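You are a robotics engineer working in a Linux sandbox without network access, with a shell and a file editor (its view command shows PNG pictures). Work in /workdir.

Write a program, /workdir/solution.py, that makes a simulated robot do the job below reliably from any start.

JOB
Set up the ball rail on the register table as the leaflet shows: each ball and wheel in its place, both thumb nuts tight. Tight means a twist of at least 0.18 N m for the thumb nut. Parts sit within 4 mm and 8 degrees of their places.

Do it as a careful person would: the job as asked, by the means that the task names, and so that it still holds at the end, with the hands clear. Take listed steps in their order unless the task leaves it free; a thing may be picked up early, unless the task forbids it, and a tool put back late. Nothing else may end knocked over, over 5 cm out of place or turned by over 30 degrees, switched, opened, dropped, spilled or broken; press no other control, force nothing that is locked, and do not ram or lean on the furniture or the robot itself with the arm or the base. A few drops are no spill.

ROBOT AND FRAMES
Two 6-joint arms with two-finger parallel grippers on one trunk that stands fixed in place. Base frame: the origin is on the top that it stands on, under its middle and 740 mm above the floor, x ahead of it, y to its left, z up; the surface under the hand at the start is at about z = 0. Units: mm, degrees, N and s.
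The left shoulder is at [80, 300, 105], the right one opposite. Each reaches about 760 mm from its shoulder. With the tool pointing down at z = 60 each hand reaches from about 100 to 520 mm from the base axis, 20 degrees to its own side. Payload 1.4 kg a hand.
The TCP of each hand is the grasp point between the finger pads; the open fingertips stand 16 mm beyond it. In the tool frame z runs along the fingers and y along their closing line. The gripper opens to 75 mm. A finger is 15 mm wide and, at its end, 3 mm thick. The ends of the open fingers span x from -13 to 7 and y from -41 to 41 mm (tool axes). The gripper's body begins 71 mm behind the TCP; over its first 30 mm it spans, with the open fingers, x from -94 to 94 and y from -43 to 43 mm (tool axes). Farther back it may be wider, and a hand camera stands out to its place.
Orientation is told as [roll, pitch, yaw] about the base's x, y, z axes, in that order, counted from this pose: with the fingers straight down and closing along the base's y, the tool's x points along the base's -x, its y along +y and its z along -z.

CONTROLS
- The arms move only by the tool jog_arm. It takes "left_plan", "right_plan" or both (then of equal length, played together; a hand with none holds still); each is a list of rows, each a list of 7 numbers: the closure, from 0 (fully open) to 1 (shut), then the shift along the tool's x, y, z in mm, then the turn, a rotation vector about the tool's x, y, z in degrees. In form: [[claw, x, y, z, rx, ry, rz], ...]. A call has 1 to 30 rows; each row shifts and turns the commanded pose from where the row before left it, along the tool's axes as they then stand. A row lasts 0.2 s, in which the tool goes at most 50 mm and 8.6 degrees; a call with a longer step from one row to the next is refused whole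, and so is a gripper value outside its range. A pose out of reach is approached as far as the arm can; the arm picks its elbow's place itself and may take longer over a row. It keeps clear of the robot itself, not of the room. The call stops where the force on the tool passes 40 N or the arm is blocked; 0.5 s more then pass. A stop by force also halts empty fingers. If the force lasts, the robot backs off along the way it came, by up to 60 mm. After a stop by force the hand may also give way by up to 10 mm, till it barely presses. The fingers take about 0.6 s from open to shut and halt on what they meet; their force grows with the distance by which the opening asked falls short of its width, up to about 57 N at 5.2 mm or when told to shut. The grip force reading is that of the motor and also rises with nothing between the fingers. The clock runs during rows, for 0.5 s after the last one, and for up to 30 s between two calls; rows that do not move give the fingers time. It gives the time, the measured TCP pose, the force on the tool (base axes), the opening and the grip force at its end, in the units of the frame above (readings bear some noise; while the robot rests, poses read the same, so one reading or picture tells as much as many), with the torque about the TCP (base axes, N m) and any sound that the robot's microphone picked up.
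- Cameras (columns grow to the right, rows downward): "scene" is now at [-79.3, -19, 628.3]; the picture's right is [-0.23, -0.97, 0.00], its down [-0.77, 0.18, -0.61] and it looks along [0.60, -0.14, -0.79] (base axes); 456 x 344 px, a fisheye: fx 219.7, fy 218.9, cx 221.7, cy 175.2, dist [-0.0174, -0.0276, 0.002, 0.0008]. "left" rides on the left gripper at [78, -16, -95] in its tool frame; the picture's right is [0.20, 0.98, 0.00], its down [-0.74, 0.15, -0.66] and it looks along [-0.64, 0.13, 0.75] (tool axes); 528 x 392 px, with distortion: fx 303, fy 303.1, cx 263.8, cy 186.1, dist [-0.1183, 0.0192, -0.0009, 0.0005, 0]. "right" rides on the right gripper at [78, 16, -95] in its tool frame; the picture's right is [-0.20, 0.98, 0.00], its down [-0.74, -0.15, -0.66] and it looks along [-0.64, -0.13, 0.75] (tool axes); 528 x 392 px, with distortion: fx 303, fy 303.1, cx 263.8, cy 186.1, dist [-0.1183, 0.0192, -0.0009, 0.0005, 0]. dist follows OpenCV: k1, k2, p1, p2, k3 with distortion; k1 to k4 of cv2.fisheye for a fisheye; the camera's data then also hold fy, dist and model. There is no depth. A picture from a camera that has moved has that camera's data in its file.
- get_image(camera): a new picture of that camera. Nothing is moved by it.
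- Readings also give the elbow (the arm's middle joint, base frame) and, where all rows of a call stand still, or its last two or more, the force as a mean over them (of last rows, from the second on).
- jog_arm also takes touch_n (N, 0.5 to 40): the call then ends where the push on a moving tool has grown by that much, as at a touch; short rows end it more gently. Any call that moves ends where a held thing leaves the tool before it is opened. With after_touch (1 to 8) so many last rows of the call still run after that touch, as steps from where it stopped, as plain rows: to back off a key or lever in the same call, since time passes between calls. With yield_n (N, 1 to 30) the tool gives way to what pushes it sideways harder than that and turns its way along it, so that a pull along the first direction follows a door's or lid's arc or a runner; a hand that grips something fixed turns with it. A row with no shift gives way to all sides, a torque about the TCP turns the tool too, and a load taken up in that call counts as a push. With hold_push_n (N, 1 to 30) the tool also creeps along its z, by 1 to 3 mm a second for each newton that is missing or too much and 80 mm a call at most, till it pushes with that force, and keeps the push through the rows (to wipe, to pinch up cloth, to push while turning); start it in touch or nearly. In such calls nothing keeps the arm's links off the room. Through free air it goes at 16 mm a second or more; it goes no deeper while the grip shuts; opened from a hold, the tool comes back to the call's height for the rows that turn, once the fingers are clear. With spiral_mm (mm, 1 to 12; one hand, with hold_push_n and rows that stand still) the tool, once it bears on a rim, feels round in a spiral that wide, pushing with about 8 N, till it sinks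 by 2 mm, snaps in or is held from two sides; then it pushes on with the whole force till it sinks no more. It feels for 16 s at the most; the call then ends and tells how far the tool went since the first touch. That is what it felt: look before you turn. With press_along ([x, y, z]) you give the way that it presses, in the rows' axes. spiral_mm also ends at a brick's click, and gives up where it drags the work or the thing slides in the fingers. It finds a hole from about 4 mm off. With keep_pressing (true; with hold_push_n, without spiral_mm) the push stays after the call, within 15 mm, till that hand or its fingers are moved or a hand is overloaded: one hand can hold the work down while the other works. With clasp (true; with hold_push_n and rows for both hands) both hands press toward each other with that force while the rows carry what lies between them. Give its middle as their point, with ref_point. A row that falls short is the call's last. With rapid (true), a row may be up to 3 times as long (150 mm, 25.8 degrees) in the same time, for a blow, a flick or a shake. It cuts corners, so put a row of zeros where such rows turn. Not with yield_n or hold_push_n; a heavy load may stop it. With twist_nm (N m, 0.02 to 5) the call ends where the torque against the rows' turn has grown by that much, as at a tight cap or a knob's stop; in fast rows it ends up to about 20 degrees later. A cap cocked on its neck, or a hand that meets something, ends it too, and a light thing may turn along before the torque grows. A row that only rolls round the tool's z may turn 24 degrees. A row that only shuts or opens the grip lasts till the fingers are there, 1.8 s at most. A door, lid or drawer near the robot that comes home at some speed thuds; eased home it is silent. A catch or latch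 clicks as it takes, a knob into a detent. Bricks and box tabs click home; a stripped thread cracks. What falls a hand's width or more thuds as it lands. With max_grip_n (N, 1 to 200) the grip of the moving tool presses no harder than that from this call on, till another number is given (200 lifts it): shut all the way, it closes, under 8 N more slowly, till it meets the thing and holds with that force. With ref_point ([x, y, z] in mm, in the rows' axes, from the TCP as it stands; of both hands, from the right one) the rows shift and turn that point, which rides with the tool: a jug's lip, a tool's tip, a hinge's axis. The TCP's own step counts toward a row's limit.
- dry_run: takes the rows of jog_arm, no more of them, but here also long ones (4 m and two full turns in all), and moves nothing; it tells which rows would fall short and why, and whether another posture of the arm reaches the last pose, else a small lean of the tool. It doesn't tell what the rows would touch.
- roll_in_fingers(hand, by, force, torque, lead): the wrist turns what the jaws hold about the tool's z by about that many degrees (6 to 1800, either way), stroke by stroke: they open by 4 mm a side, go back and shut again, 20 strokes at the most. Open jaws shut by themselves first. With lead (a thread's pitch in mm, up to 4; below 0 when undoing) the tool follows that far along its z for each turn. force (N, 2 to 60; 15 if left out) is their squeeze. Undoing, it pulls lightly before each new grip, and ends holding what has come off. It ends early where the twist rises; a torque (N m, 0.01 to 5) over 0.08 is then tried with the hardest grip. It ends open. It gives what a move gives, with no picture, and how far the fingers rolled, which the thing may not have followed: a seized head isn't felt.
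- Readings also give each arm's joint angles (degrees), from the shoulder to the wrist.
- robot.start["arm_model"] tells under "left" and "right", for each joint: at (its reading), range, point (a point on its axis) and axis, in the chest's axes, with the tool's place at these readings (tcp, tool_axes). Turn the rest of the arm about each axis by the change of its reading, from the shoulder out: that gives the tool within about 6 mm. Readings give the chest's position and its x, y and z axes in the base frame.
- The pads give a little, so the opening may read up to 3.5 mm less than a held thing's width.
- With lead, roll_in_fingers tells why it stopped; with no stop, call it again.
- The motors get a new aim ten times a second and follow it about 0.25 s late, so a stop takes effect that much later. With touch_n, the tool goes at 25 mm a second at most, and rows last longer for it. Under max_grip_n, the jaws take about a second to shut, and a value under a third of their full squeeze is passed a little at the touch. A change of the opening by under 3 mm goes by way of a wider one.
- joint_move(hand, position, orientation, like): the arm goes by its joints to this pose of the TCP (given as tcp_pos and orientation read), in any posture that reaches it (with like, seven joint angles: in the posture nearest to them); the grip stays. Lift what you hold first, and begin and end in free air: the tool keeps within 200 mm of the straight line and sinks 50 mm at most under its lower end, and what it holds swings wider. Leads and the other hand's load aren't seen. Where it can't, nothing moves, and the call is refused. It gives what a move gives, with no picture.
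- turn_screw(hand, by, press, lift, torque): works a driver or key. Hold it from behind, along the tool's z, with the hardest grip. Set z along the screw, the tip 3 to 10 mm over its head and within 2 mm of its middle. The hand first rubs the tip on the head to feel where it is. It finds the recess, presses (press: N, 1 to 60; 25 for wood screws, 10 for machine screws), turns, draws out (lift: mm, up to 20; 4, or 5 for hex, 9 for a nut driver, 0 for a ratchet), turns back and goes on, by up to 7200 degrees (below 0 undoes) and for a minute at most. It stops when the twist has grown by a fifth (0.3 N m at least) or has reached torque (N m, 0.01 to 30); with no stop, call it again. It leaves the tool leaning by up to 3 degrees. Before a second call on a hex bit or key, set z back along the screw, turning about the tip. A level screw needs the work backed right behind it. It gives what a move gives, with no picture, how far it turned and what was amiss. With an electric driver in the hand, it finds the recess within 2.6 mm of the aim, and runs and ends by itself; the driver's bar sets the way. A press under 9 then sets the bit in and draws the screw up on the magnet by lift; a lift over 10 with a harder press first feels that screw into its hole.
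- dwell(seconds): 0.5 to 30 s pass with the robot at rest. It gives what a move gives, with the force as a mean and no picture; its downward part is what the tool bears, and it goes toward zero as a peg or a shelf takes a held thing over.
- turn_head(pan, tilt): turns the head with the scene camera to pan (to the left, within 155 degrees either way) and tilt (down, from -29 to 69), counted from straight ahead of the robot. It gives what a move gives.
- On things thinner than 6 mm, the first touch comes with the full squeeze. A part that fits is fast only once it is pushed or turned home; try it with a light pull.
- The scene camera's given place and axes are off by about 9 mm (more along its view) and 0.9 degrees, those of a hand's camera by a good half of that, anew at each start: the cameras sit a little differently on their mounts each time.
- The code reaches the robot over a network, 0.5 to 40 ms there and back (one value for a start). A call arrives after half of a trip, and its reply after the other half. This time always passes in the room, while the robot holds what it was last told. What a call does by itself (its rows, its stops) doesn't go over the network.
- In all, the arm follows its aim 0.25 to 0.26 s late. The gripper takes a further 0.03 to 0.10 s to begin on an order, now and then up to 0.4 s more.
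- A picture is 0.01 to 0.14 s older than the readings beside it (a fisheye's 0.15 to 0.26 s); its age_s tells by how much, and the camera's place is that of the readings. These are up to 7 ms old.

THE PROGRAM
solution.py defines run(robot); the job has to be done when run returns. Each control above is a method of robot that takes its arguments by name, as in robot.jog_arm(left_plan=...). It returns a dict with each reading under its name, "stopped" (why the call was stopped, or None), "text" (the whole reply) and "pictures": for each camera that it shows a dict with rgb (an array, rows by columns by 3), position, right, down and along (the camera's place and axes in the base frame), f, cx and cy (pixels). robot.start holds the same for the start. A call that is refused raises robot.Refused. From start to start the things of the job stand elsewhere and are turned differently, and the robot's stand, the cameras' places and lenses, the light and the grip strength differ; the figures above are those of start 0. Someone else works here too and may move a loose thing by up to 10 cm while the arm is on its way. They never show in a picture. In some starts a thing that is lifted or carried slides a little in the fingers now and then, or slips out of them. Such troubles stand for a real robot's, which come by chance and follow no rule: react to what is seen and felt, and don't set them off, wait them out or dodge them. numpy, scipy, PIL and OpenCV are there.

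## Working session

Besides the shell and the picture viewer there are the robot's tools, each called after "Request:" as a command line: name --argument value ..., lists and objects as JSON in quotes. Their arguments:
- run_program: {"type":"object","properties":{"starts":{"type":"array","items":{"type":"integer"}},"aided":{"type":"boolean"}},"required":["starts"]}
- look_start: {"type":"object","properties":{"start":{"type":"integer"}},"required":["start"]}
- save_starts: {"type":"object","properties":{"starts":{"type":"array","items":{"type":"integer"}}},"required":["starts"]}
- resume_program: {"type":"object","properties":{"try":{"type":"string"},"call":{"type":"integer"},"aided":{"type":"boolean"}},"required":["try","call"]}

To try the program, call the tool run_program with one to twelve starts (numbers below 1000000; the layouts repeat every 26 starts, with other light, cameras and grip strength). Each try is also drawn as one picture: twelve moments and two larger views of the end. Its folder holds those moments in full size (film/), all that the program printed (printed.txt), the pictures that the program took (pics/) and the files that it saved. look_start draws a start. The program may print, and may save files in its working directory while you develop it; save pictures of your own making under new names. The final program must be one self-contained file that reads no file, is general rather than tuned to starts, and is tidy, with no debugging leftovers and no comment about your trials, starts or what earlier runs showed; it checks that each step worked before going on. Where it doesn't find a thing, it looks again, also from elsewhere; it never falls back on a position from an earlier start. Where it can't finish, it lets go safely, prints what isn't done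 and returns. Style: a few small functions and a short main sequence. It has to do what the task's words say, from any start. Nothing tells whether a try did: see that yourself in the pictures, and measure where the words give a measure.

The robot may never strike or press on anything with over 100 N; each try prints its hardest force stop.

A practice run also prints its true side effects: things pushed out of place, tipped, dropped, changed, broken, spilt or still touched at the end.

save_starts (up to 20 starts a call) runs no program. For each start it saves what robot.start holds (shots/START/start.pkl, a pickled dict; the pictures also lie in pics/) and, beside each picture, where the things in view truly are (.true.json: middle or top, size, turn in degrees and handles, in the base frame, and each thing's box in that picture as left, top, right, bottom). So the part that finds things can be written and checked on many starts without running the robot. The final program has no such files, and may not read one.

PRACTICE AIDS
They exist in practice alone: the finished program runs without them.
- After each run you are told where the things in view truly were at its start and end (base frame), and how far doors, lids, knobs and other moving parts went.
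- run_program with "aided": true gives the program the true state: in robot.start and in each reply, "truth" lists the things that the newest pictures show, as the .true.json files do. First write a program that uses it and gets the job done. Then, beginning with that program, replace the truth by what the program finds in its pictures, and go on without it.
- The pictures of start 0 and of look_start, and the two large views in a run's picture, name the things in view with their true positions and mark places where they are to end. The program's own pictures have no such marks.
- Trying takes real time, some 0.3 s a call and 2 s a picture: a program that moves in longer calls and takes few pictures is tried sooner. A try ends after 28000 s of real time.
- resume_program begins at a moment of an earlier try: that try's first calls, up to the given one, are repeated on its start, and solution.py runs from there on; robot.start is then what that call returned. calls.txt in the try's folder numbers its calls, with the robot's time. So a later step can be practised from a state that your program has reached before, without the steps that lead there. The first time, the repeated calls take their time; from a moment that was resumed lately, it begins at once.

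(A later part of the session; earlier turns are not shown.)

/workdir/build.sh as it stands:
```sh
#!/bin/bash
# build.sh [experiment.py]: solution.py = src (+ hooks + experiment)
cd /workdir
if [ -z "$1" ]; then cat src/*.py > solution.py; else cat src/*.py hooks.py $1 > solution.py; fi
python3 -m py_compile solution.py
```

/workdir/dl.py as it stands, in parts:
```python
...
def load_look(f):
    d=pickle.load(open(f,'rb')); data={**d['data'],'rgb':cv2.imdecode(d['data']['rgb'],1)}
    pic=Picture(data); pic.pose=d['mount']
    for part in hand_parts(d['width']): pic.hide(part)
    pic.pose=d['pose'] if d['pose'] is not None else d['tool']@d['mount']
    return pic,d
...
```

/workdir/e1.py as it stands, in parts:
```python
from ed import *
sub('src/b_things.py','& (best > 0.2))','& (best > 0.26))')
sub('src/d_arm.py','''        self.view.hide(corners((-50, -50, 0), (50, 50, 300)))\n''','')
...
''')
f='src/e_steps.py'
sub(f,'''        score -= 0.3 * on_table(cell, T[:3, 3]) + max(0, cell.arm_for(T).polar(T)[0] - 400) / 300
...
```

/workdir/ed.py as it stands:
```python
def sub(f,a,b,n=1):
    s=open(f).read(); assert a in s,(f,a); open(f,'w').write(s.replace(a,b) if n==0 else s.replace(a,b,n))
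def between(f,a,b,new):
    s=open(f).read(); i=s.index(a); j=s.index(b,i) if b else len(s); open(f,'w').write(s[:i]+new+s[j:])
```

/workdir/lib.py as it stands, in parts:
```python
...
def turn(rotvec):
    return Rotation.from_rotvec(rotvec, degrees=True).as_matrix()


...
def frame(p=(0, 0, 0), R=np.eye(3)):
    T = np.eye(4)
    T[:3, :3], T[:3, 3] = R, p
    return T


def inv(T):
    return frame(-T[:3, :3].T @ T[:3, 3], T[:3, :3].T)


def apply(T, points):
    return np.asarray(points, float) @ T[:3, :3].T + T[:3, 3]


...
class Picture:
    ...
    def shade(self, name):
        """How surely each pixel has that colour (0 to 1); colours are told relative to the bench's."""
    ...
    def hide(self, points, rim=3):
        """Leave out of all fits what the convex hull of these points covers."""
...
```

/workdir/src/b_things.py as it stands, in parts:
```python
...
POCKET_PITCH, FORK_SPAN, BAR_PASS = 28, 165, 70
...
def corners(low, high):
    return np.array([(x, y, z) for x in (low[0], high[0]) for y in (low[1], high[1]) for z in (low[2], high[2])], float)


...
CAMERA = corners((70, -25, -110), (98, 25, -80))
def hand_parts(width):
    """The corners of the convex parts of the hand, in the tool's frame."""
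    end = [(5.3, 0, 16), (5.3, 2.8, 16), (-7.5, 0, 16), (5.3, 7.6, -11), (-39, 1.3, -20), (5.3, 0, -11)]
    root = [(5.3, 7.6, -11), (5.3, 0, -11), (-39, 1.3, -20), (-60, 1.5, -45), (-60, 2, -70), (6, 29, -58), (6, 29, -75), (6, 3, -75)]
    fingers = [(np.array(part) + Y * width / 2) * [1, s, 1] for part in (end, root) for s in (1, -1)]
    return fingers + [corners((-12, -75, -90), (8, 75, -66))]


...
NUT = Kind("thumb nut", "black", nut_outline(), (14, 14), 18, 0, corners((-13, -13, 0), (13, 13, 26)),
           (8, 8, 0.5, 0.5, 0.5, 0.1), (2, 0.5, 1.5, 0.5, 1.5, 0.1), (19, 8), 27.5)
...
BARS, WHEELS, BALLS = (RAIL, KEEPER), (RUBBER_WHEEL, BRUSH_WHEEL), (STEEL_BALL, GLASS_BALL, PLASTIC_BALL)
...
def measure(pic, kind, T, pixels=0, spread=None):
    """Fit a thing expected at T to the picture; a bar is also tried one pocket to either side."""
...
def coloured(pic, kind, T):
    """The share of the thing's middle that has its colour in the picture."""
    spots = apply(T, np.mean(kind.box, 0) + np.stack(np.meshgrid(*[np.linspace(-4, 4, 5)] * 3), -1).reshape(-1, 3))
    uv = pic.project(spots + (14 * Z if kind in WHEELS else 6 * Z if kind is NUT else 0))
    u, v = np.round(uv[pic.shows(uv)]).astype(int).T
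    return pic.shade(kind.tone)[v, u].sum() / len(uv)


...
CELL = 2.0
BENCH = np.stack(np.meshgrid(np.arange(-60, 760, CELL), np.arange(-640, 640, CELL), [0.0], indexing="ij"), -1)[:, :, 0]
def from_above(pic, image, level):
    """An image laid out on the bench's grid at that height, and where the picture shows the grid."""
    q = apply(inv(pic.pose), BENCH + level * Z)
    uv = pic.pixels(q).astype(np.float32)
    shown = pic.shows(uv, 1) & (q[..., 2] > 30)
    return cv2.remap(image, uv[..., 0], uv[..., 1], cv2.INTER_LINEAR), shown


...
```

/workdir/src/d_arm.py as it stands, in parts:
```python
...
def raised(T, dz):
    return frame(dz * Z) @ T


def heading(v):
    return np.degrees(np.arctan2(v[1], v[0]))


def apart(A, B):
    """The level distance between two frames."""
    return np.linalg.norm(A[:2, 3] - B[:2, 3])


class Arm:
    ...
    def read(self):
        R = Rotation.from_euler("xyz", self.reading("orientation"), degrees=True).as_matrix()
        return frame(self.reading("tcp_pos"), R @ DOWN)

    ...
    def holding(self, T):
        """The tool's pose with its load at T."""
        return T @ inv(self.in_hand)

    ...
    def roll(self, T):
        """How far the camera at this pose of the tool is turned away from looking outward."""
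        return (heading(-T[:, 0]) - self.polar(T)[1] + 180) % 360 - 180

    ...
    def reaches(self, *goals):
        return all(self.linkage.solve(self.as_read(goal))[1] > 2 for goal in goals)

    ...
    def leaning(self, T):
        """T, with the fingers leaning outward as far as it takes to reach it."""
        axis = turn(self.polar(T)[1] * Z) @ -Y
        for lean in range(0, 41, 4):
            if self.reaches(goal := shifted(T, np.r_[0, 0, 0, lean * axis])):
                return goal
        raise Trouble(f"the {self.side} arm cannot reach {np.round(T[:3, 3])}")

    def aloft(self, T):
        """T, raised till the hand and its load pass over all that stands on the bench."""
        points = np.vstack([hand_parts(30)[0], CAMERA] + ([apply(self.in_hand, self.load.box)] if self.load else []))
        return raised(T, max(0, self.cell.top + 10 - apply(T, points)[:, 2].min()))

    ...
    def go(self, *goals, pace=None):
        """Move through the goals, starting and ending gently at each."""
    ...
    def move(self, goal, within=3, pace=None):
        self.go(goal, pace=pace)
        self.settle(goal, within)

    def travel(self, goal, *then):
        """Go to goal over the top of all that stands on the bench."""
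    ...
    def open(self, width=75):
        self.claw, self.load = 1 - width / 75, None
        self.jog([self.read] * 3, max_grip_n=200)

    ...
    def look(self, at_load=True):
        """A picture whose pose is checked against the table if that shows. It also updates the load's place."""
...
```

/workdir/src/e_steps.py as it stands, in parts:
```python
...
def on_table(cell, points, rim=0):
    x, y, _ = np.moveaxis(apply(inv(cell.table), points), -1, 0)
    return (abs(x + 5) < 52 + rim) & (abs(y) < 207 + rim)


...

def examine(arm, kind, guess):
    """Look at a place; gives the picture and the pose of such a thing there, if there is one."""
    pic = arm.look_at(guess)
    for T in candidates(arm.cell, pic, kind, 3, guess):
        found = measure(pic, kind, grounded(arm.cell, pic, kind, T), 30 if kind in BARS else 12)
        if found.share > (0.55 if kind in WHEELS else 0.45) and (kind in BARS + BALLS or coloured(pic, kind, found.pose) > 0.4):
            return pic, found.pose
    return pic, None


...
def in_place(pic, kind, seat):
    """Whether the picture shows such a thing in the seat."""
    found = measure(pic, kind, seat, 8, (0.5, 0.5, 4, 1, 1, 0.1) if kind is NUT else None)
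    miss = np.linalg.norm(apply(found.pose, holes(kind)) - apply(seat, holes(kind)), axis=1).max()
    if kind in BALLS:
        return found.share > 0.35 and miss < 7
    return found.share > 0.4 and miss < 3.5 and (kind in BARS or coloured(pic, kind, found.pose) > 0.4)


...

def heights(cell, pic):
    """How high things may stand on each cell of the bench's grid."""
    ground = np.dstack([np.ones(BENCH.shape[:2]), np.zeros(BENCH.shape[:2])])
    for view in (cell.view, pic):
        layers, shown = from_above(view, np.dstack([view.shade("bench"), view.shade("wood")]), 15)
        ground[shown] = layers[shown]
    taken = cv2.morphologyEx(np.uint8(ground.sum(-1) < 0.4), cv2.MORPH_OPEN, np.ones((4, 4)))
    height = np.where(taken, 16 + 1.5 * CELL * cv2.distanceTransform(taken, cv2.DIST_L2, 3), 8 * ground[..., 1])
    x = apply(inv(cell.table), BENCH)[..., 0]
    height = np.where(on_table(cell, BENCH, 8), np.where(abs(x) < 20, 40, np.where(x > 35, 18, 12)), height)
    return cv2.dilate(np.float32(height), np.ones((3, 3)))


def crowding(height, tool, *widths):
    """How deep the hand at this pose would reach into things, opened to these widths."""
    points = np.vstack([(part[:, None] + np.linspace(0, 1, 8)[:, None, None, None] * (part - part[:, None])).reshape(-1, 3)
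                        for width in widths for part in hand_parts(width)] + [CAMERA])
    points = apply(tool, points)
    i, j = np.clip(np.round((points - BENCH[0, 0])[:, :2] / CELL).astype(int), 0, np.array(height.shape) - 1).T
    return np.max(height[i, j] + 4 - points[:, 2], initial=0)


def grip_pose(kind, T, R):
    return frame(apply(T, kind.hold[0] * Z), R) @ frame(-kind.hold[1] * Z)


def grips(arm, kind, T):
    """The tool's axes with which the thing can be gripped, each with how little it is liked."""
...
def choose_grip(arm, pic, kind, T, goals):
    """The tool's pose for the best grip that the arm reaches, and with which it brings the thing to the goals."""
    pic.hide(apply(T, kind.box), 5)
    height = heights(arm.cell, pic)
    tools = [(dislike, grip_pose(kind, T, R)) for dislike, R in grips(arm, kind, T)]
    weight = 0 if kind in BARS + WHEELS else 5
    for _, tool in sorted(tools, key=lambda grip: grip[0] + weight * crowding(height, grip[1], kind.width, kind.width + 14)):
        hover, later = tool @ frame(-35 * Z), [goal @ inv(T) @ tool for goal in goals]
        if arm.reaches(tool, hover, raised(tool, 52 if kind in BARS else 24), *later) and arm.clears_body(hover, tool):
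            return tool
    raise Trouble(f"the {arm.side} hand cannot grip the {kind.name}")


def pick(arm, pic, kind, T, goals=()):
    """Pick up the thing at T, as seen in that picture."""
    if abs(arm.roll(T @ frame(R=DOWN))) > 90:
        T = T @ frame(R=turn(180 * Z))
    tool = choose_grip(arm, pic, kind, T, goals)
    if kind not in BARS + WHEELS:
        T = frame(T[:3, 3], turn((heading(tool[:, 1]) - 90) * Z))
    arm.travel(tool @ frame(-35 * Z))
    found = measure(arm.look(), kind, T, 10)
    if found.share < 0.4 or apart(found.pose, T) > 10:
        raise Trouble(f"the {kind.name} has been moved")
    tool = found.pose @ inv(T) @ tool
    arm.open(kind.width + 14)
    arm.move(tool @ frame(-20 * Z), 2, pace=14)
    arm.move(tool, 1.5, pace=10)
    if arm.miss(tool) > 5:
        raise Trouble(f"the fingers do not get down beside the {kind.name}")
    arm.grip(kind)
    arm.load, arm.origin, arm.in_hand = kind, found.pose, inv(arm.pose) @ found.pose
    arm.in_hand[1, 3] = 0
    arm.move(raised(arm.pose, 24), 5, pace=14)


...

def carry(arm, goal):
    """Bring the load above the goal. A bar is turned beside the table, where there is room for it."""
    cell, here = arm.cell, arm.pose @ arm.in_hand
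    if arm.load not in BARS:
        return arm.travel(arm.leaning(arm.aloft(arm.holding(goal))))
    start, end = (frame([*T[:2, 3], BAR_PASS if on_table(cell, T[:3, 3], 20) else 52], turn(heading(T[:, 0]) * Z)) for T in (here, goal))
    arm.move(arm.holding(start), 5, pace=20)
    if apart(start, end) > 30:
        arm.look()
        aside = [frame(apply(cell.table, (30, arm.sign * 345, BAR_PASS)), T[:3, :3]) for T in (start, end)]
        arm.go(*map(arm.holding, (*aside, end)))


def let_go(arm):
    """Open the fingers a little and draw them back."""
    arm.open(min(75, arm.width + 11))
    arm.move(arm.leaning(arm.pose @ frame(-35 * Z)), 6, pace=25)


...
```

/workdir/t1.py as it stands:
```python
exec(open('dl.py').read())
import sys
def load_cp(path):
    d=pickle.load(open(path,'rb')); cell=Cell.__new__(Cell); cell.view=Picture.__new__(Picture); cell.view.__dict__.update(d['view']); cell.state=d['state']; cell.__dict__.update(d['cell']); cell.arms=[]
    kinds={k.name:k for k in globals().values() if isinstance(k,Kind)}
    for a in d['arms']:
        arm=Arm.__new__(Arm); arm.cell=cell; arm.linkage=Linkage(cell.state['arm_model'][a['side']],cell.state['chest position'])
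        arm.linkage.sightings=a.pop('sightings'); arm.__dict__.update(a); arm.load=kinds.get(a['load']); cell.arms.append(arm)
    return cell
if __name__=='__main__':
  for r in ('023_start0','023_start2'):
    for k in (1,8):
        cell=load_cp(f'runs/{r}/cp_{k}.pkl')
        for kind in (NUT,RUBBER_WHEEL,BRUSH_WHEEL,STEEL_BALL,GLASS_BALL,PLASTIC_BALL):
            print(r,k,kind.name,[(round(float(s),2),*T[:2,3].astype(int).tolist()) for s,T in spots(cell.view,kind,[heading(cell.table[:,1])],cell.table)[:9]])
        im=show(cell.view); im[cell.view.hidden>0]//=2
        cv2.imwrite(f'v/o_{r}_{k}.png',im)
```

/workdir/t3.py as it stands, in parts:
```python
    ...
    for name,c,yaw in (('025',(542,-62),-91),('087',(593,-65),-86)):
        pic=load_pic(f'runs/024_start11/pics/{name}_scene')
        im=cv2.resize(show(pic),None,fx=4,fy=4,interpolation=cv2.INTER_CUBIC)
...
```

View /workdir/v/a.png

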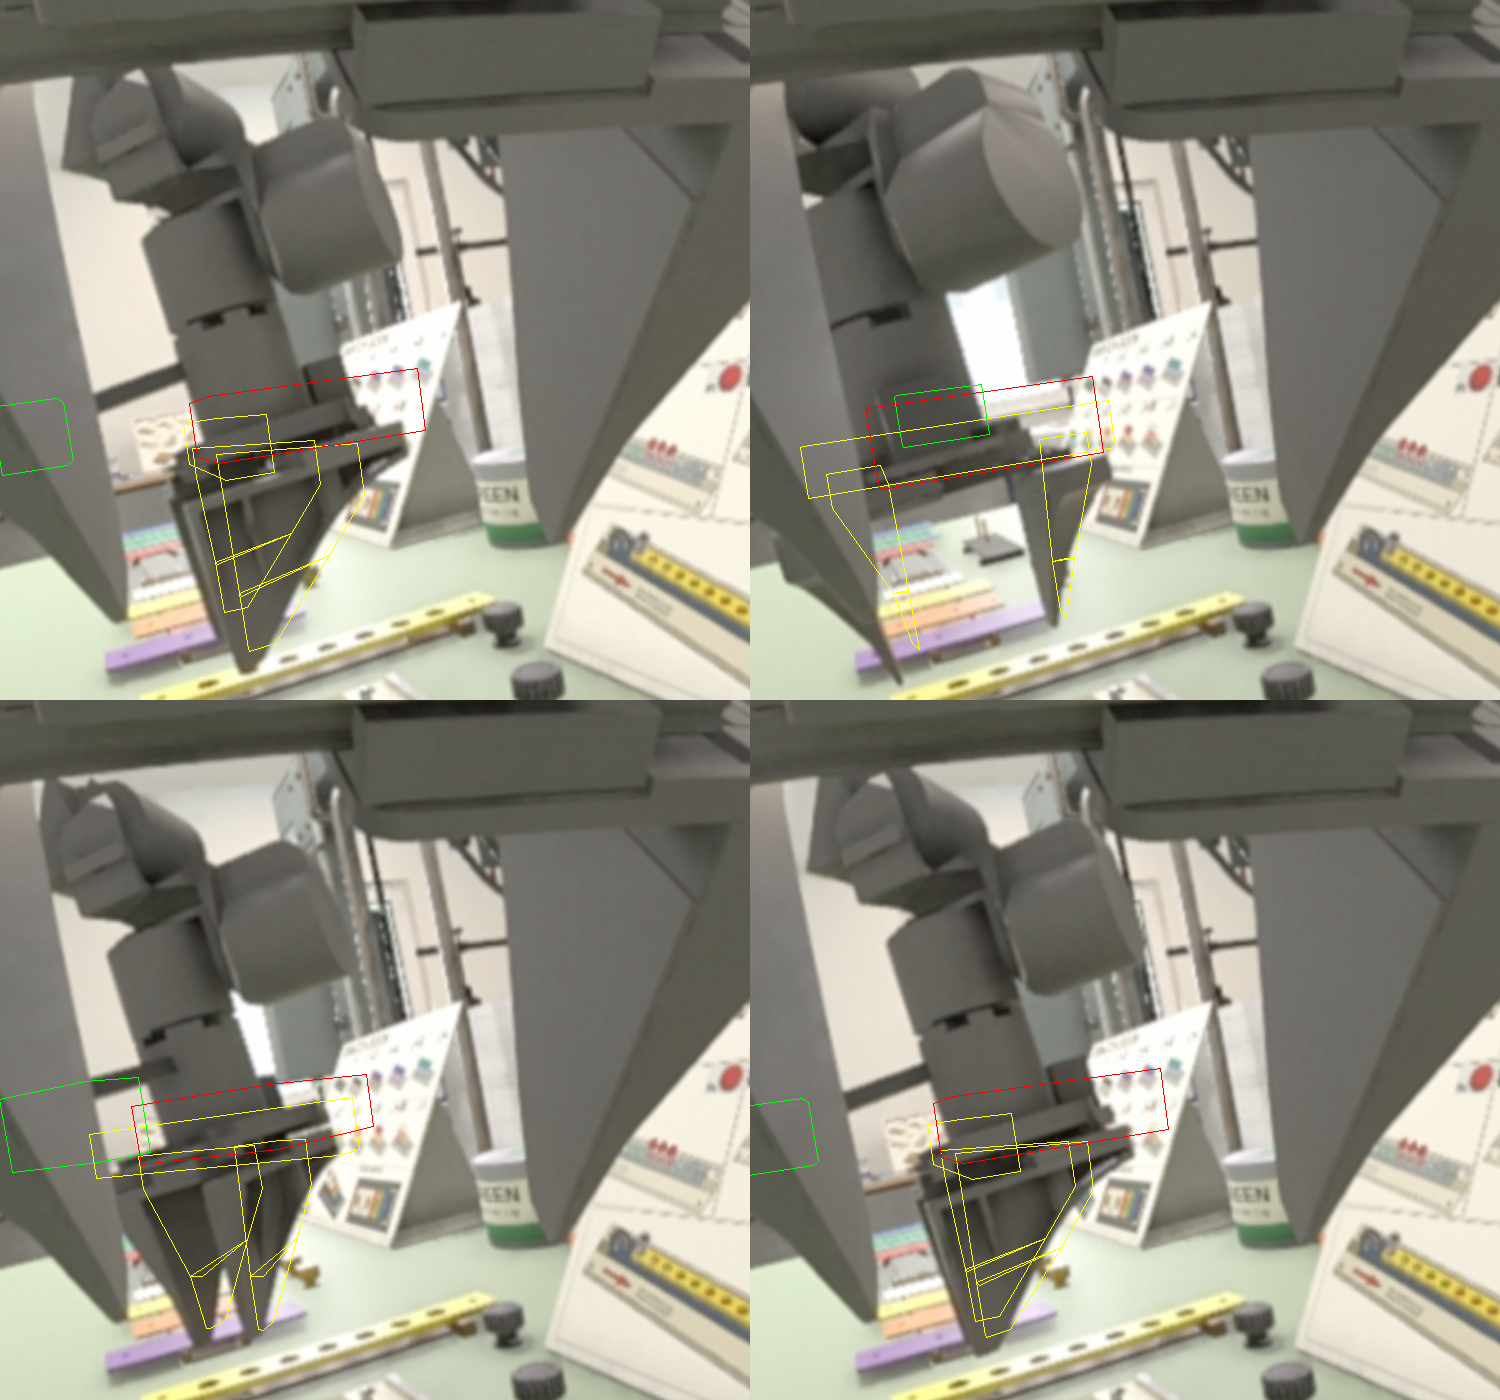

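```bash
cd /workdir && rm -rf src_bak3 && cp -r src src_bak3 && python3 - <<'E'
from ed import *
sub('src/b_things.py','''(-60, 1.5, -45), (-60, 2, -70), (6, 29, -58), (6, 29, -75), (6, 3, -75)]''','''(-60, 1.5, -45), (-60, 2, -70), (6, 29, -58), (6, 29, -75), (6, 3, -75)]
    base = corners((-90, 0, -71), (6, 6, -62))''')
sub('src/b_things.py','for part in (end, root) for s','for part in (end, root, base) for s')
sub('src/b_things.py','corners((-12, -75, -90), (8, 75, -66))','corners((-94, -43, -101), (8, 43, -66))')
between('src/e_steps.py','def heights(cell, pic):','def crowding','''def heights(cell, pic):
    """How high things may stand on each cell of the bench's grid; large ones behind the table rise like the leaflet."""
    ground = np.dstack([np.ones(BENCH.shape[:2]), np.zeros(BENCH.shape[:2])])
    for view in (cell.view, pic):
        layers, shown = from_above(view, np.dstack([view.shade("bench"), view.shade("wood")]), 15)
        ground[shown] = layers[shown]
    x = apply(inv(cell.table), BENCH)[..., 0]
    taken = cv2.morphologyEx(np.uint8(ground.sum(-1) < 0.4), cv2.MORPH_OPEN, np.ones((4, 4)))
    large = cv2.morphologyEx(cv2.morphologyEx(taken, cv2.MORPH_CLOSE, np.ones((7, 7))) * (x > 110), cv2.MORPH_OPEN, np.ones((41, 41)))
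    height = np.where(taken, 16 + 1.5 * CELL * cv2.distanceTransform(taken, cv2.DIST_L2, 3), 8 * ground[..., 1])
    height = np.maximum(height, 2.2 * CELL * np.cumsum(cv2.dilate(large, np.ones((15, 11))), 0))
    height = np.where(on_table(cell, BENCH, 8), np.where(abs(x) < 20, 40, np.where(x > 35, 18, 12)), height)
    return cv2.dilate(np.float32(height), np.ones((3, 3)))


''')
E
cat > t7.py <<'E'
exec(open('t1.py').read().split("if __name__")[0])
import re,os
ims=[]
for r in ('023_start0','023_start2','024_start3','024_start5','024_start7','024_start11'):
    cell=load_cp(f'runs/{r}/cp_6.pkl')
    for l in open(f'runs/{r}/printed.txt'):
        m=re.match(r"\s*\[(\d+)\] choose_grip \('(\w+)', 'thumb nut', array\(\[(.*?)\]\), '(.*)'",l)
        if not m: continue
        n=int(m[1]); T=frame(eval(m[3])); 
        if T[0,3]<300: continue
        f=max(f for f in glob.glob(f'runs/{r}/look*.pkl') if int(f[-7:-4])<=n)
        pic,d=load_look(f); arm=cell.arms[m[2]=='right']
        pic.hide(apply(T,NUT.box),5); h=heights(cell,pic)
        tools=[(dl,grip_pose(NUT,T,R)) for dl,R in grips(arm,NUT,T)]
        rank=sorted([(dl+5*crowding(h,t,27.5,41.5),i) for i,(dl,t) in enumerate(tools)])
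        best=[(c,tools[i][1]) for c,i in rank[:25] if arm.reaches(tools[i][1],tools[i][1]@frame(-35*Z),raised(tools[i][1],24))][:3]
        print(r,T[:2,3],'was',m[4],'now',[(round(float(c),1),round(float(np.degrees(np.arccos(min(1,-t[2,2]))))),round(float(arm.roll(t)))) for c,t in best])
        im=cv2.applyColorMap(np.clip(h*1.6,0,255).astype(np.uint8),cv2.COLORMAP_JET)
        for part in hand_parts(41.5)+[CAMERA]:
            q=((apply(best[0][1],part)-BENCH[0,0])[:,:2]/CELL)[:,::-1]
            cv2.polylines(im,[cv2.convexHull(q.astype(np.int32))],True,(255,255,255),1)
        im=im[130:350,150:520][::-1,::-1].copy(); cv2.putText(im,r,(3,14),0,.5,(255,255,255))
        ims.append(im)
while len(ims)%4: ims.append(0*ims[0])
cv2.imwrite('v/a.png',np.vstack([np.hstack(ims[i:i+4]) for i in range(0,len(ims),4)]))
E
python3 t7.py
```

```text
023_start0 [338.88 157.03] was lean 0 roll -0 now [(87.0, 0, -30), (88.4, 0, 15), (88.9, 0, 30)]
023_start0 [348.22  62.74] was lean 0 roll -90 now [(12.0, 10, -60), (18.2, 10, -45), (21.5, 20, -45)]
023_start2 [409.48 124.89] was lean 0 roll -0 now [(34.4, 20, 45), (35.2, 10, 45), (35.8, 0, 45)]
023_start2 [433.81 -33.34] was lean 0 roll -75 now [(69.3, 10, -30), (73.6, 10, -15), (77.8, 10, -45)]
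024_start3 [340.2  173.78] was lean 0 roll 0 now [(60.8, 0, 45), (67.5, 0, 60), (73.2, 10, 45)]
024_start3 [347.55 116.83] was lean 0 roll 0 now [(82.8, 0, -90), (82.8, 0, 90), (87.9, 20, 60)]
024_start5 [382.79 115.95] was lean 0 roll -0 now [(71.1, 10, 30), (73.8, 10, 15), (78.1, 10, 0)]
024_start5 [390.67  14.36] was lean 0 roll -60 now [(18.4, 10, -45), (21.5, 20, -45), (31.5, 30, -45)]
024_start7 [358.11 174.07] was lean 0 roll -0 now [(61.3, 0, 60), (70.6, 10, 60), (75.1, 0, 45)]
024_start7 [380.99  77.49] was lean 0 roll -0 now [(51.5, 20, 60), (55.5, 30, 61), (72.0, 10, 45)]
024_start11 [391.67  68.98] was lean 0 roll -45 now [(11.0, 10, 30), (18.6, 10, 45), (21.0, 20, 30)]
024_start11 [435.21 174.2 ] was lean 0 roll -45 now [(30.5, 30, 15), (46.8, 30, 0), (60.2, 30, 30)]
```

View /workdir/v/a.png

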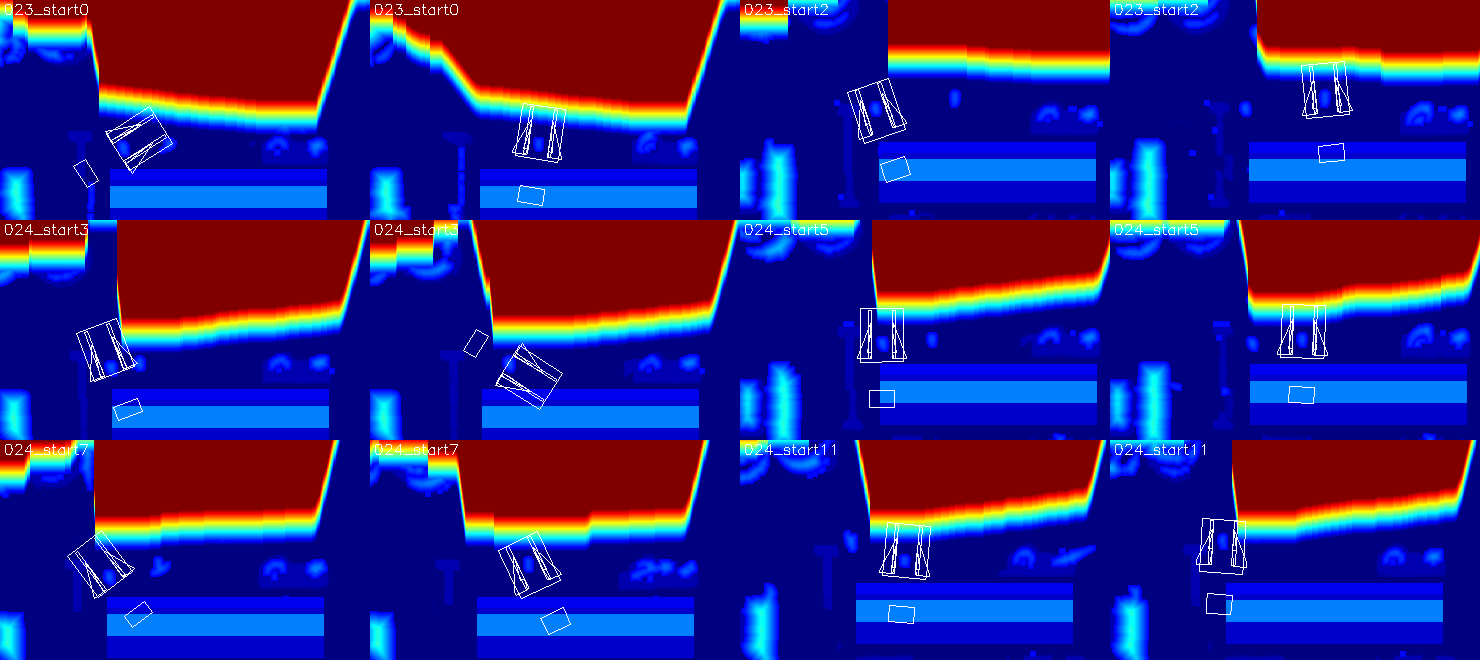

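```bash
cd /workdir && python3 - <<'E'
from ed import *
f='src/e_steps.py'
sub(f,'''    pic.hide(apply(T, kind.box), 5)
    height = heights(arm.cell, pic)''','''    pic.hide(apply(T, kind.box), 5)
    arm.cell.view.hide(apply(T, kind.box), 2)
    height = heights(arm.cell, pic)''')
sub(f,'''    arm.travel(tool @ frame(-35 * Z))
    found = measure(arm.look(), kind, T, 10)''','''    arm.claw = 1 - kind.width / 75
    arm.travel(tool @ frame(-35 * Z))
    arm.open(kind.width + 14)
    found = measure(arm.look(), kind, T, 10)''')
sub(f,'''    tool = found.pose @ inv(T) @ tool
    arm.open(kind.width + 14)
''','''    tool = found.pose @ inv(T) @ tool
''')
between(f,'def carry(arm, goal):','def let_go','''def beside_table(arm, T):
    """Where a bar stands that is being turned beside the table, on its way from or to T."""
    x, share = (15, 0.65) if on_table(arm.cell, T[:3, 3], 20) else (45, 1)
    return frame(apply(arm.cell.table, (x, arm.sign * 355, BAR_PASS)), turn(share * heading(T[:, 0]) * Z))


def carry(arm, goal):
    """Bring the load above the goal. A bar is turned beside the table, where there is room for it."""
    cell, here = arm.cell, arm.pose @ arm.in_hand
    if arm.load not in BARS:
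        return arm.travel(arm.leaning(arm.aloft(arm.holding(goal))))
    start, end = (frame([*T[:2, 3], BAR_PASS if on_table(cell, T[:3, 3], 20) else 52], turn(heading(T[:, 0]) * Z)) for T in (here, goal))
    arm.move(arm.holding(start), 5, pace=20)
    if apart(start, end) > 30:
        arm.look()
        arm.go(*map(arm.holding, (beside_table(arm, start), beside_table(arm, end), end)))


''')
sub(f,'''def examine(arm, kind, guess):''','''def convincing(pic, kind, found, share):
    """Whether the fit is good and lies on the thing's colour, or is so good that a gleam on the thing does not count."""
    return found.share > share and (kind in BARS + BALLS or found.share > 0.65 or coloured(pic, kind, found.pose) > 0.4)


def examine(arm, kind, guess):''')
sub(f,'''        if found.share > (0.55 if kind in WHEELS else 0.45) and (kind in BARS + BALLS or coloured(pic, kind, found.pose) > 0.4):''','''        if convincing(pic, kind, found, 0.55 if kind in WHEELS else 0.45):''')
sub(f,'''    return found.share > 0.4 and miss < 3.5 and (kind in BARS or coloured(pic, kind, found.pose) > 0.4)''','''    return convincing(pic, kind, found, 0.4) and miss < 3.5''')
sub('t7.py','pic.hide(apply(T,NUT.box),5);','pic.hide(apply(T,NUT.box),5); cell.view.hide(apply(T,NUT.box),2);')
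E
python3 t7.py; grep -h "examine_orange\|examine_black\|in_place_orange\|in_place_black" runs/02[34]*/printed.txt | awk '{print $3,$4,$6}' | sort | uniq -c | awk '{print $2,$3,$4}' | awk '{a[$1" "$2]=a[$1" "$2]" "$3} END{for(k in a) print k":"a[k]}'
```

```text
023_start0 [338.88 157.03] was lean 0 roll -0 now [(0.5, 0, 15), (1.0, 0, -30), (1.0, 0, 30)]
023_start0 [348.22  62.74] was lean 0 roll -90 now [(10.0, 10, 0), (10.5, 10, 15), (11.0, 10, 30)]
023_start2 [409.48 124.89] was lean 0 roll -0 now [(0.0, 0, 0), (0.5, 0, -15), (0.5, 0, 15)]
023_start2 [433.81 -33.34] was lean 0 roll -75 now [(3.0, 0, 90), (10.5, 10, 15), (11.0, 10, -30)]
024_start3 [340.2  173.78] was lean 0 roll 0 now [(1.5, 0, 45), (2.0, 0, -60), (2.0, 0, 60)]
024_start3 [347.55 116.83] was lean 0 roll 0 now [(1.5, 0, -45), (2.0, 0, -60), (2.5, 0, -75)]
024_start5 [382.79 115.95] was lean 0 roll -0 now [(1.5, 0, -45), (2.0, 0, -60), (2.5, 0, -75)]
024_start5 [390.67  14.36] was lean 0 roll -60 now [(2.0, 0, 60), (2.5, 0, 75), (10.5, 10, 15)]
024_start7 [358.11 174.07] was lean 0 roll -0 now [(1.0, 0, -30), (1.0, 0, 30), (1.5, 0, -45)]
024_start7 [380.99  77.49] was lean 0 roll -0 now [(1.5, 0, -45), (2.0, 0, -60), (2.5, 0, -75)]
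024_start11 [391.67  68.98] was lean 0 roll -45 now [(1.5, 0, -45), (2.0, 0, -60), (2.5, 0, -75)]
024_start11 [435.21 174.2 ] was lean 0 roll -45 now [(3.0, 0, 90), (11.5, 10, 45), (18.0, 15, 90)]
in_place_orange n=74: 0.69 0.74 0.75 0.79 0.81
examine_orange n=74: 0.00 0.25 0.29 0.79 0.85 0.87 0.89 0.91
in_place_black n=74: 0.34 0.62 0.65 0.66 0.73 0.77 0.78
in_place_black n=154: 0.12 0.57 0.65 0.66 0.69 0.71 0.72 0.73 0.74 0.75 0.76 0.77 0.78 0.79 0.80
examine_black n=74: 0.01 0.26 0.34 0.37 0.38 0.89 0.91 0.93 0.94
examine_black n=154: 0.00 0.01 0.02 0.03 0.04 0.05 0.06 0.07 0.08 0.09 0.10 0.11 0.12 0.13 0.15 0.16 0.17 0.18 0.19 0.20 0.21 0.22 0.23 0.24 0.25 0.26 0.27 0.28 0.29 0.30 0.31 0.34 0.35 0.36 0.38 0.39 0.40 0.42 0.44 0.45 0.48 0.53 0.54 0.61 0.62 0.66 0.68 0.69 0.70 0.73 0.75 0.77 0.78 0.79 0.80
```

```bash
cd /workdir && grep -h -B3 -A3 "Trouble" runs/024_start*/printed.txt | cut -c1-330; grep -n "left the\|leaves" runs/024_start11/calls.txt | head
```

```text
   [142] ball look_red share 0.74 step [ 1.48 -0.18  0.05]
   [142] fit sight n=1772 share 0.67 step [ 0.73 -0.43 -0.06 -0.04  0.06 -0.03]
   [146] ! stopped in row 3 (left hand): the held thing left the tool; the commanded pose is now the measured one
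Trouble: the left arm was stopped in row 3 (left hand): the held thing left the tool; the commanded pose is now the measured one
   [154] fit sight n=1772 share 0.74 step [-1.13  0.84 -0.37 -0.05 -0.    0.16]
   [154] ball in_place_red share 0.92 step [ 1.34 -1.17  0.  ]
   [154] in_place ('plastic ball', True)
--
   [355] fit sight n=2160 share 0.68 step [ 0.02  0.44  0.75  0.04 -0.04 -0.08]
   [355] fit examine_black n=154 share 0.80 step [ 2.98 -1.8   0.32  0.11  0.13  0.  ]
   [355] fit examine_black n=154 share 0.35 step [14.   10.75  0.13 -0.01  0.    0.  ]
Trouble: the thumb nut is not where it was set down
   [364] fit sight n=2160 share 0.50 step [0.08 0.89 0.   0.13 0.07 0.17]
   [364] fit in_place_black n=154 share 0.12 step [-0.37 -0.2  -0.24  0.21 -0.47 -0.  ]
   [364] in_place ('thumb nut', False)
--
   [446] fit examine_black n=154 share 0.23 step [ 10.23 -11.28   0.09  -0.01   0.01  -0.  ]
   [446] fit examine_black n=154 share 0.30 step [13.55 -9.93  0.06  0.02  0.02  0.  ]
   [448] fit examine_black n=154 share 0.02 step [ 8.38  2.22 -0.02 -0.    0.01  0.  ]
Trouble: no thumb nut is to be seen
   [454] fit sight n=2160 share 0.53 step [ 0.66  0.2   0.3  -0.03 -0.03 -0.16]
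   [454] fit in_place_black n=154 share 0.12 step [-0.08 -0.02 -1.07  0.06 -0.07 -0.  ]
   [454] in_place ('thumb nut', False)
```

```bash
cd /workdir && grep -n "^\[14[0-9]\]" runs/024_start11/moves.txt; sed -n 143,148p runs/024_start11/calls.txt | cut -c1-400; echo; grep -n "^\[13[0-9]\]" runs/024_start11/moves.txt; grep "put_ball" runs/024_start11/moves.txt | head -30
```

```text
80:[140] l move<pick goal [189.6  73.9  50.7] [  0.   0. -60.] miss [ 1.  -1.   2.1 -0.3 -0.2  0. ] F [-0.1 -0.5 -1. ] w 20.5
81:[141] l travel<put_ball goal [297.  -76.4  61.6] [ -8.  -8. -90.] miss [-0.2 -0.5 -4.1  0.1  0.3 -0.2] F [-5.   6.5 -1.6] w 20.5
82:[143] l move<put_ball goal [297.2 -74.9  53.5] [ -8.  -8. -90.] miss [-0.6  0.3 -0.4 -0.1 -0.1 -0.2] F [ 0.3 -0.8 -0.2] w 20.5
83:[144] l move<put_ball goal [297.2 -74.9  43.5] [ -8.  -8. -90.] miss [ 1.3  0.9 -0.8 -0.1 -0.   0.4] F [ 3.8 -5.5  3.8] w 20.5
84:[146] l move<let_go goal [296.8 -69.   77.1] [ -8.  -8. -90.] miss [ 0.3  2.6 15.3 -0.4 -0.2  0.2] F [-3.2  5.1 -1.6] w 34.6
85:[148] l move<let_go goal [297.1 -65.4  96.5] [ -8.  -7. -90.] miss [ 0.8 -0.3  4.4 -0.6 -0.3 -0. ] F [-3.3  3.1 -2.1] w 45.8
143 177.9 s jog_arm
144 179.1 s jog_arm
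145 180.6 s jog_arm
146 181.8 s jog_arm
147 182.9 s jog_arm
148 184.0 s jog_arm

76:[131] l travel<look_at goal [185.8  87.2 100. ] [  0.   0. -59.] miss [-1.2 -2.7  1.4 -0.2 -0.3 -0.3] F [ 3.3 -4.5  0.8] w 74.9
77:[134] l travel<pick goal [188.5  73.7  62. ] [  0.   0. -60.] miss [ 1.7  1.1 -2.4  0.6  0.1  0.2] F [0.2 0.7 1.1] w 74.9
78:[137] l move<pick goal [188.5  73.7  47. ] [  0.   0. -60.] miss [ 1.1  0.5 -0.2  0.3  0.1  0. ] F [ 0.3 -0.2  0.9] w 35.8
79:[138] l move<pick goal [188.5  73.7  27. ] [  0.   0. -60.] miss [-0.3  0.1 -1.2 -0.3  0.1 -0.1] F [-1.7  2.3 -0.5] w 35.8
[61] l travel<put_ball goal [297.   33.7  61.6] [ -0.  -0. -90.] miss [ 0.9  1.5 -3.6  0.4  0.3 -0.1] F [-3.8  4.1 -1.2] w 20.5
[63] l move<put_ball goal [297.1  33.   54.2] [ -0.  -0. -90.] miss [-1.2  0.6 -1.5  0.1  0.  -0.1] F [-4.9  3.6 -1.4] w 20.5
[65] l move<put_ball goal [297.1  33.   44.2] [ -0.  -0. -90.] miss [-0.1 -0.2 -1.1  0.2  0.  -0. ] F [-0.2  0.1 -0.9] w 20.5
[84] r travel<put_ball goal [297.    6.5  61.5] [ 0.  0. 90.] miss [ 1.  -0.9 -2.3 -0.5  0.2 -0.2] F [-2.4 -1.9 -1.3] w 20.5
[86] r move<put_ball goal [297.   14.2  55.7] [ 0.  0. 90.] miss [-0.3  0.6 -1.5  0.2 -0.  -0.2] F [-2.2 -2.7  0.1] w 20.5
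[87] r move<put_ball goal [297.   14.2  45.7] [ 0.  0. 90.] miss [-0.3  0.2  0.2  0.2  0.   0.1] F [3.2 4.4 1.6] w 20.5
[104] r travel<put_ball goal [297.  -49.6  63.1] [ 0.  0. 90.] miss [-0.1  0.4 -3.4 -0.6  0.3  0.1] F [-2.  -2.7 -1.5] w 20.5
[106] r move<put_ball goal [297.1 -49.2  55.3] [ 0.  0. 90.] miss [ 0.5 -0.8 -0.9  0.2 -0.2 -0. ] F [-0.2  0.   0.8] w 20.5
[107] r move<put_ball goal [297.1 -49.2  45.3] [ 0.  0. 90.] miss [ 0.1 -0.6  1.   0.2 -0.1  0.1] F [1.1 1.9 0.3] w 20.5
[123] l travel<put_ball goal [297.  -21.1  60.3] [ -0.  -0. -90.] miss [-0.7 -0.7 -3.   0.1  0.1 -0.3] F [-2.2  4.  -1.6] w 20.5
[125] l move<put_ball goal [297.3 -20.4  53.1] [ -0.  -0. -90.] miss [ 0.1  0.4 -1.   0.2  0.3 -0.3] F [ 0.6 -1.3  0.4] w 20.5
[126] l move<put_ball goal [297.3 -20.4  43.1] [ -0.  -0. -90.] miss [-0.3  0.7 -0.4  0.3  0.2  0.2] F [ 4.1 -4.7  2.8] w 20.5
[141] l travel<put_ball goal [297.  -76.4  61.6] [ -8.  -8. -90.] miss [-0.2 -0.5 -4.1  0.1  0.3 -0.2] F [-5.   6.5 -1.6] w 20.5
[143] l move<put_ball goal [297.2 -74.9  53.5] [ -8.  -8. -90.] miss [-0.6  0.3 -0.4 -0.1 -0.1 -0.2] F [ 0.3 -0.8 -0.2] w 20.5
[144] l move<put_ball goal [297.2 -74.9  43.5] [ -8.  -8. -90.] miss [ 1.3  0.9 -0.8 -0.1 -0.   0.4] F [ 3.8 -5.5  3.8] w 20.5
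[171] r travel<put_ball goal [ 297.  -134.9   61.2] [ 0.  0. 90.] miss [ 0.   1.6 -1.3  0.2  0.6 -0.1] F [-4.6 -2.3 -2.3] w 20.5
[173] r move<put_ball goal [ 297.2 -134.1   53.8] [ 0.  0. 90.] miss [-1.3 -0.6 -2.2  0.   0.2 -0.3] F [-0.3  0.8  0.4] w 20.5
[175] r move<put_ball goal [ 297.2 -134.1   43.8] [ 0.  0. 90.] miss [ 0.3 -0.8  0.2 -0.1  0.   0. ] F [1.9 0.3 2.9] w 20.5
[190] r travel<put_ball goal [ 297.  -106.7   61.1] [ 0.  0. 90.] miss [ 0.1 -0.6 -3.6 -0.5  0.4  0. ] F [-2.  -2.5 -0.5] w 20.5
[192] r move<put_ball goal [ 297.5 -106.8   53.9] [ 0.  0. 90.] miss [ 0.2 -0.9 -0.5  0.1 -0.1  0. ] F [-0.8 -0.7  0. ] w 20.5
[193] r move<put_ball goal [ 297.5 -106.8   43.9] [ 0.  0. 90.] miss [-0.3 -1.7 -0.7  0.1 -0.1  0. ] F [0.4 1.6 2. ] w 20.5
```

```bash
cd /workdir && python3 - <<'E'
from ed import *
f='src/e_steps.py'
between(f,'def convincing(','def examine','''def convincing(pic, kind, found, share):
    """Whether the fit is that good and lies on the thing's colour, which a gleam can take from a nut."""
    plain = kind in BARS + BALLS or kind is NUT and found.share > 0.62
    return found.share > share and (plain or coloured(pic, kind, found.pose) > 0.4)


''')
E
./build.sh x0.py
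```

```text
(no output)
```

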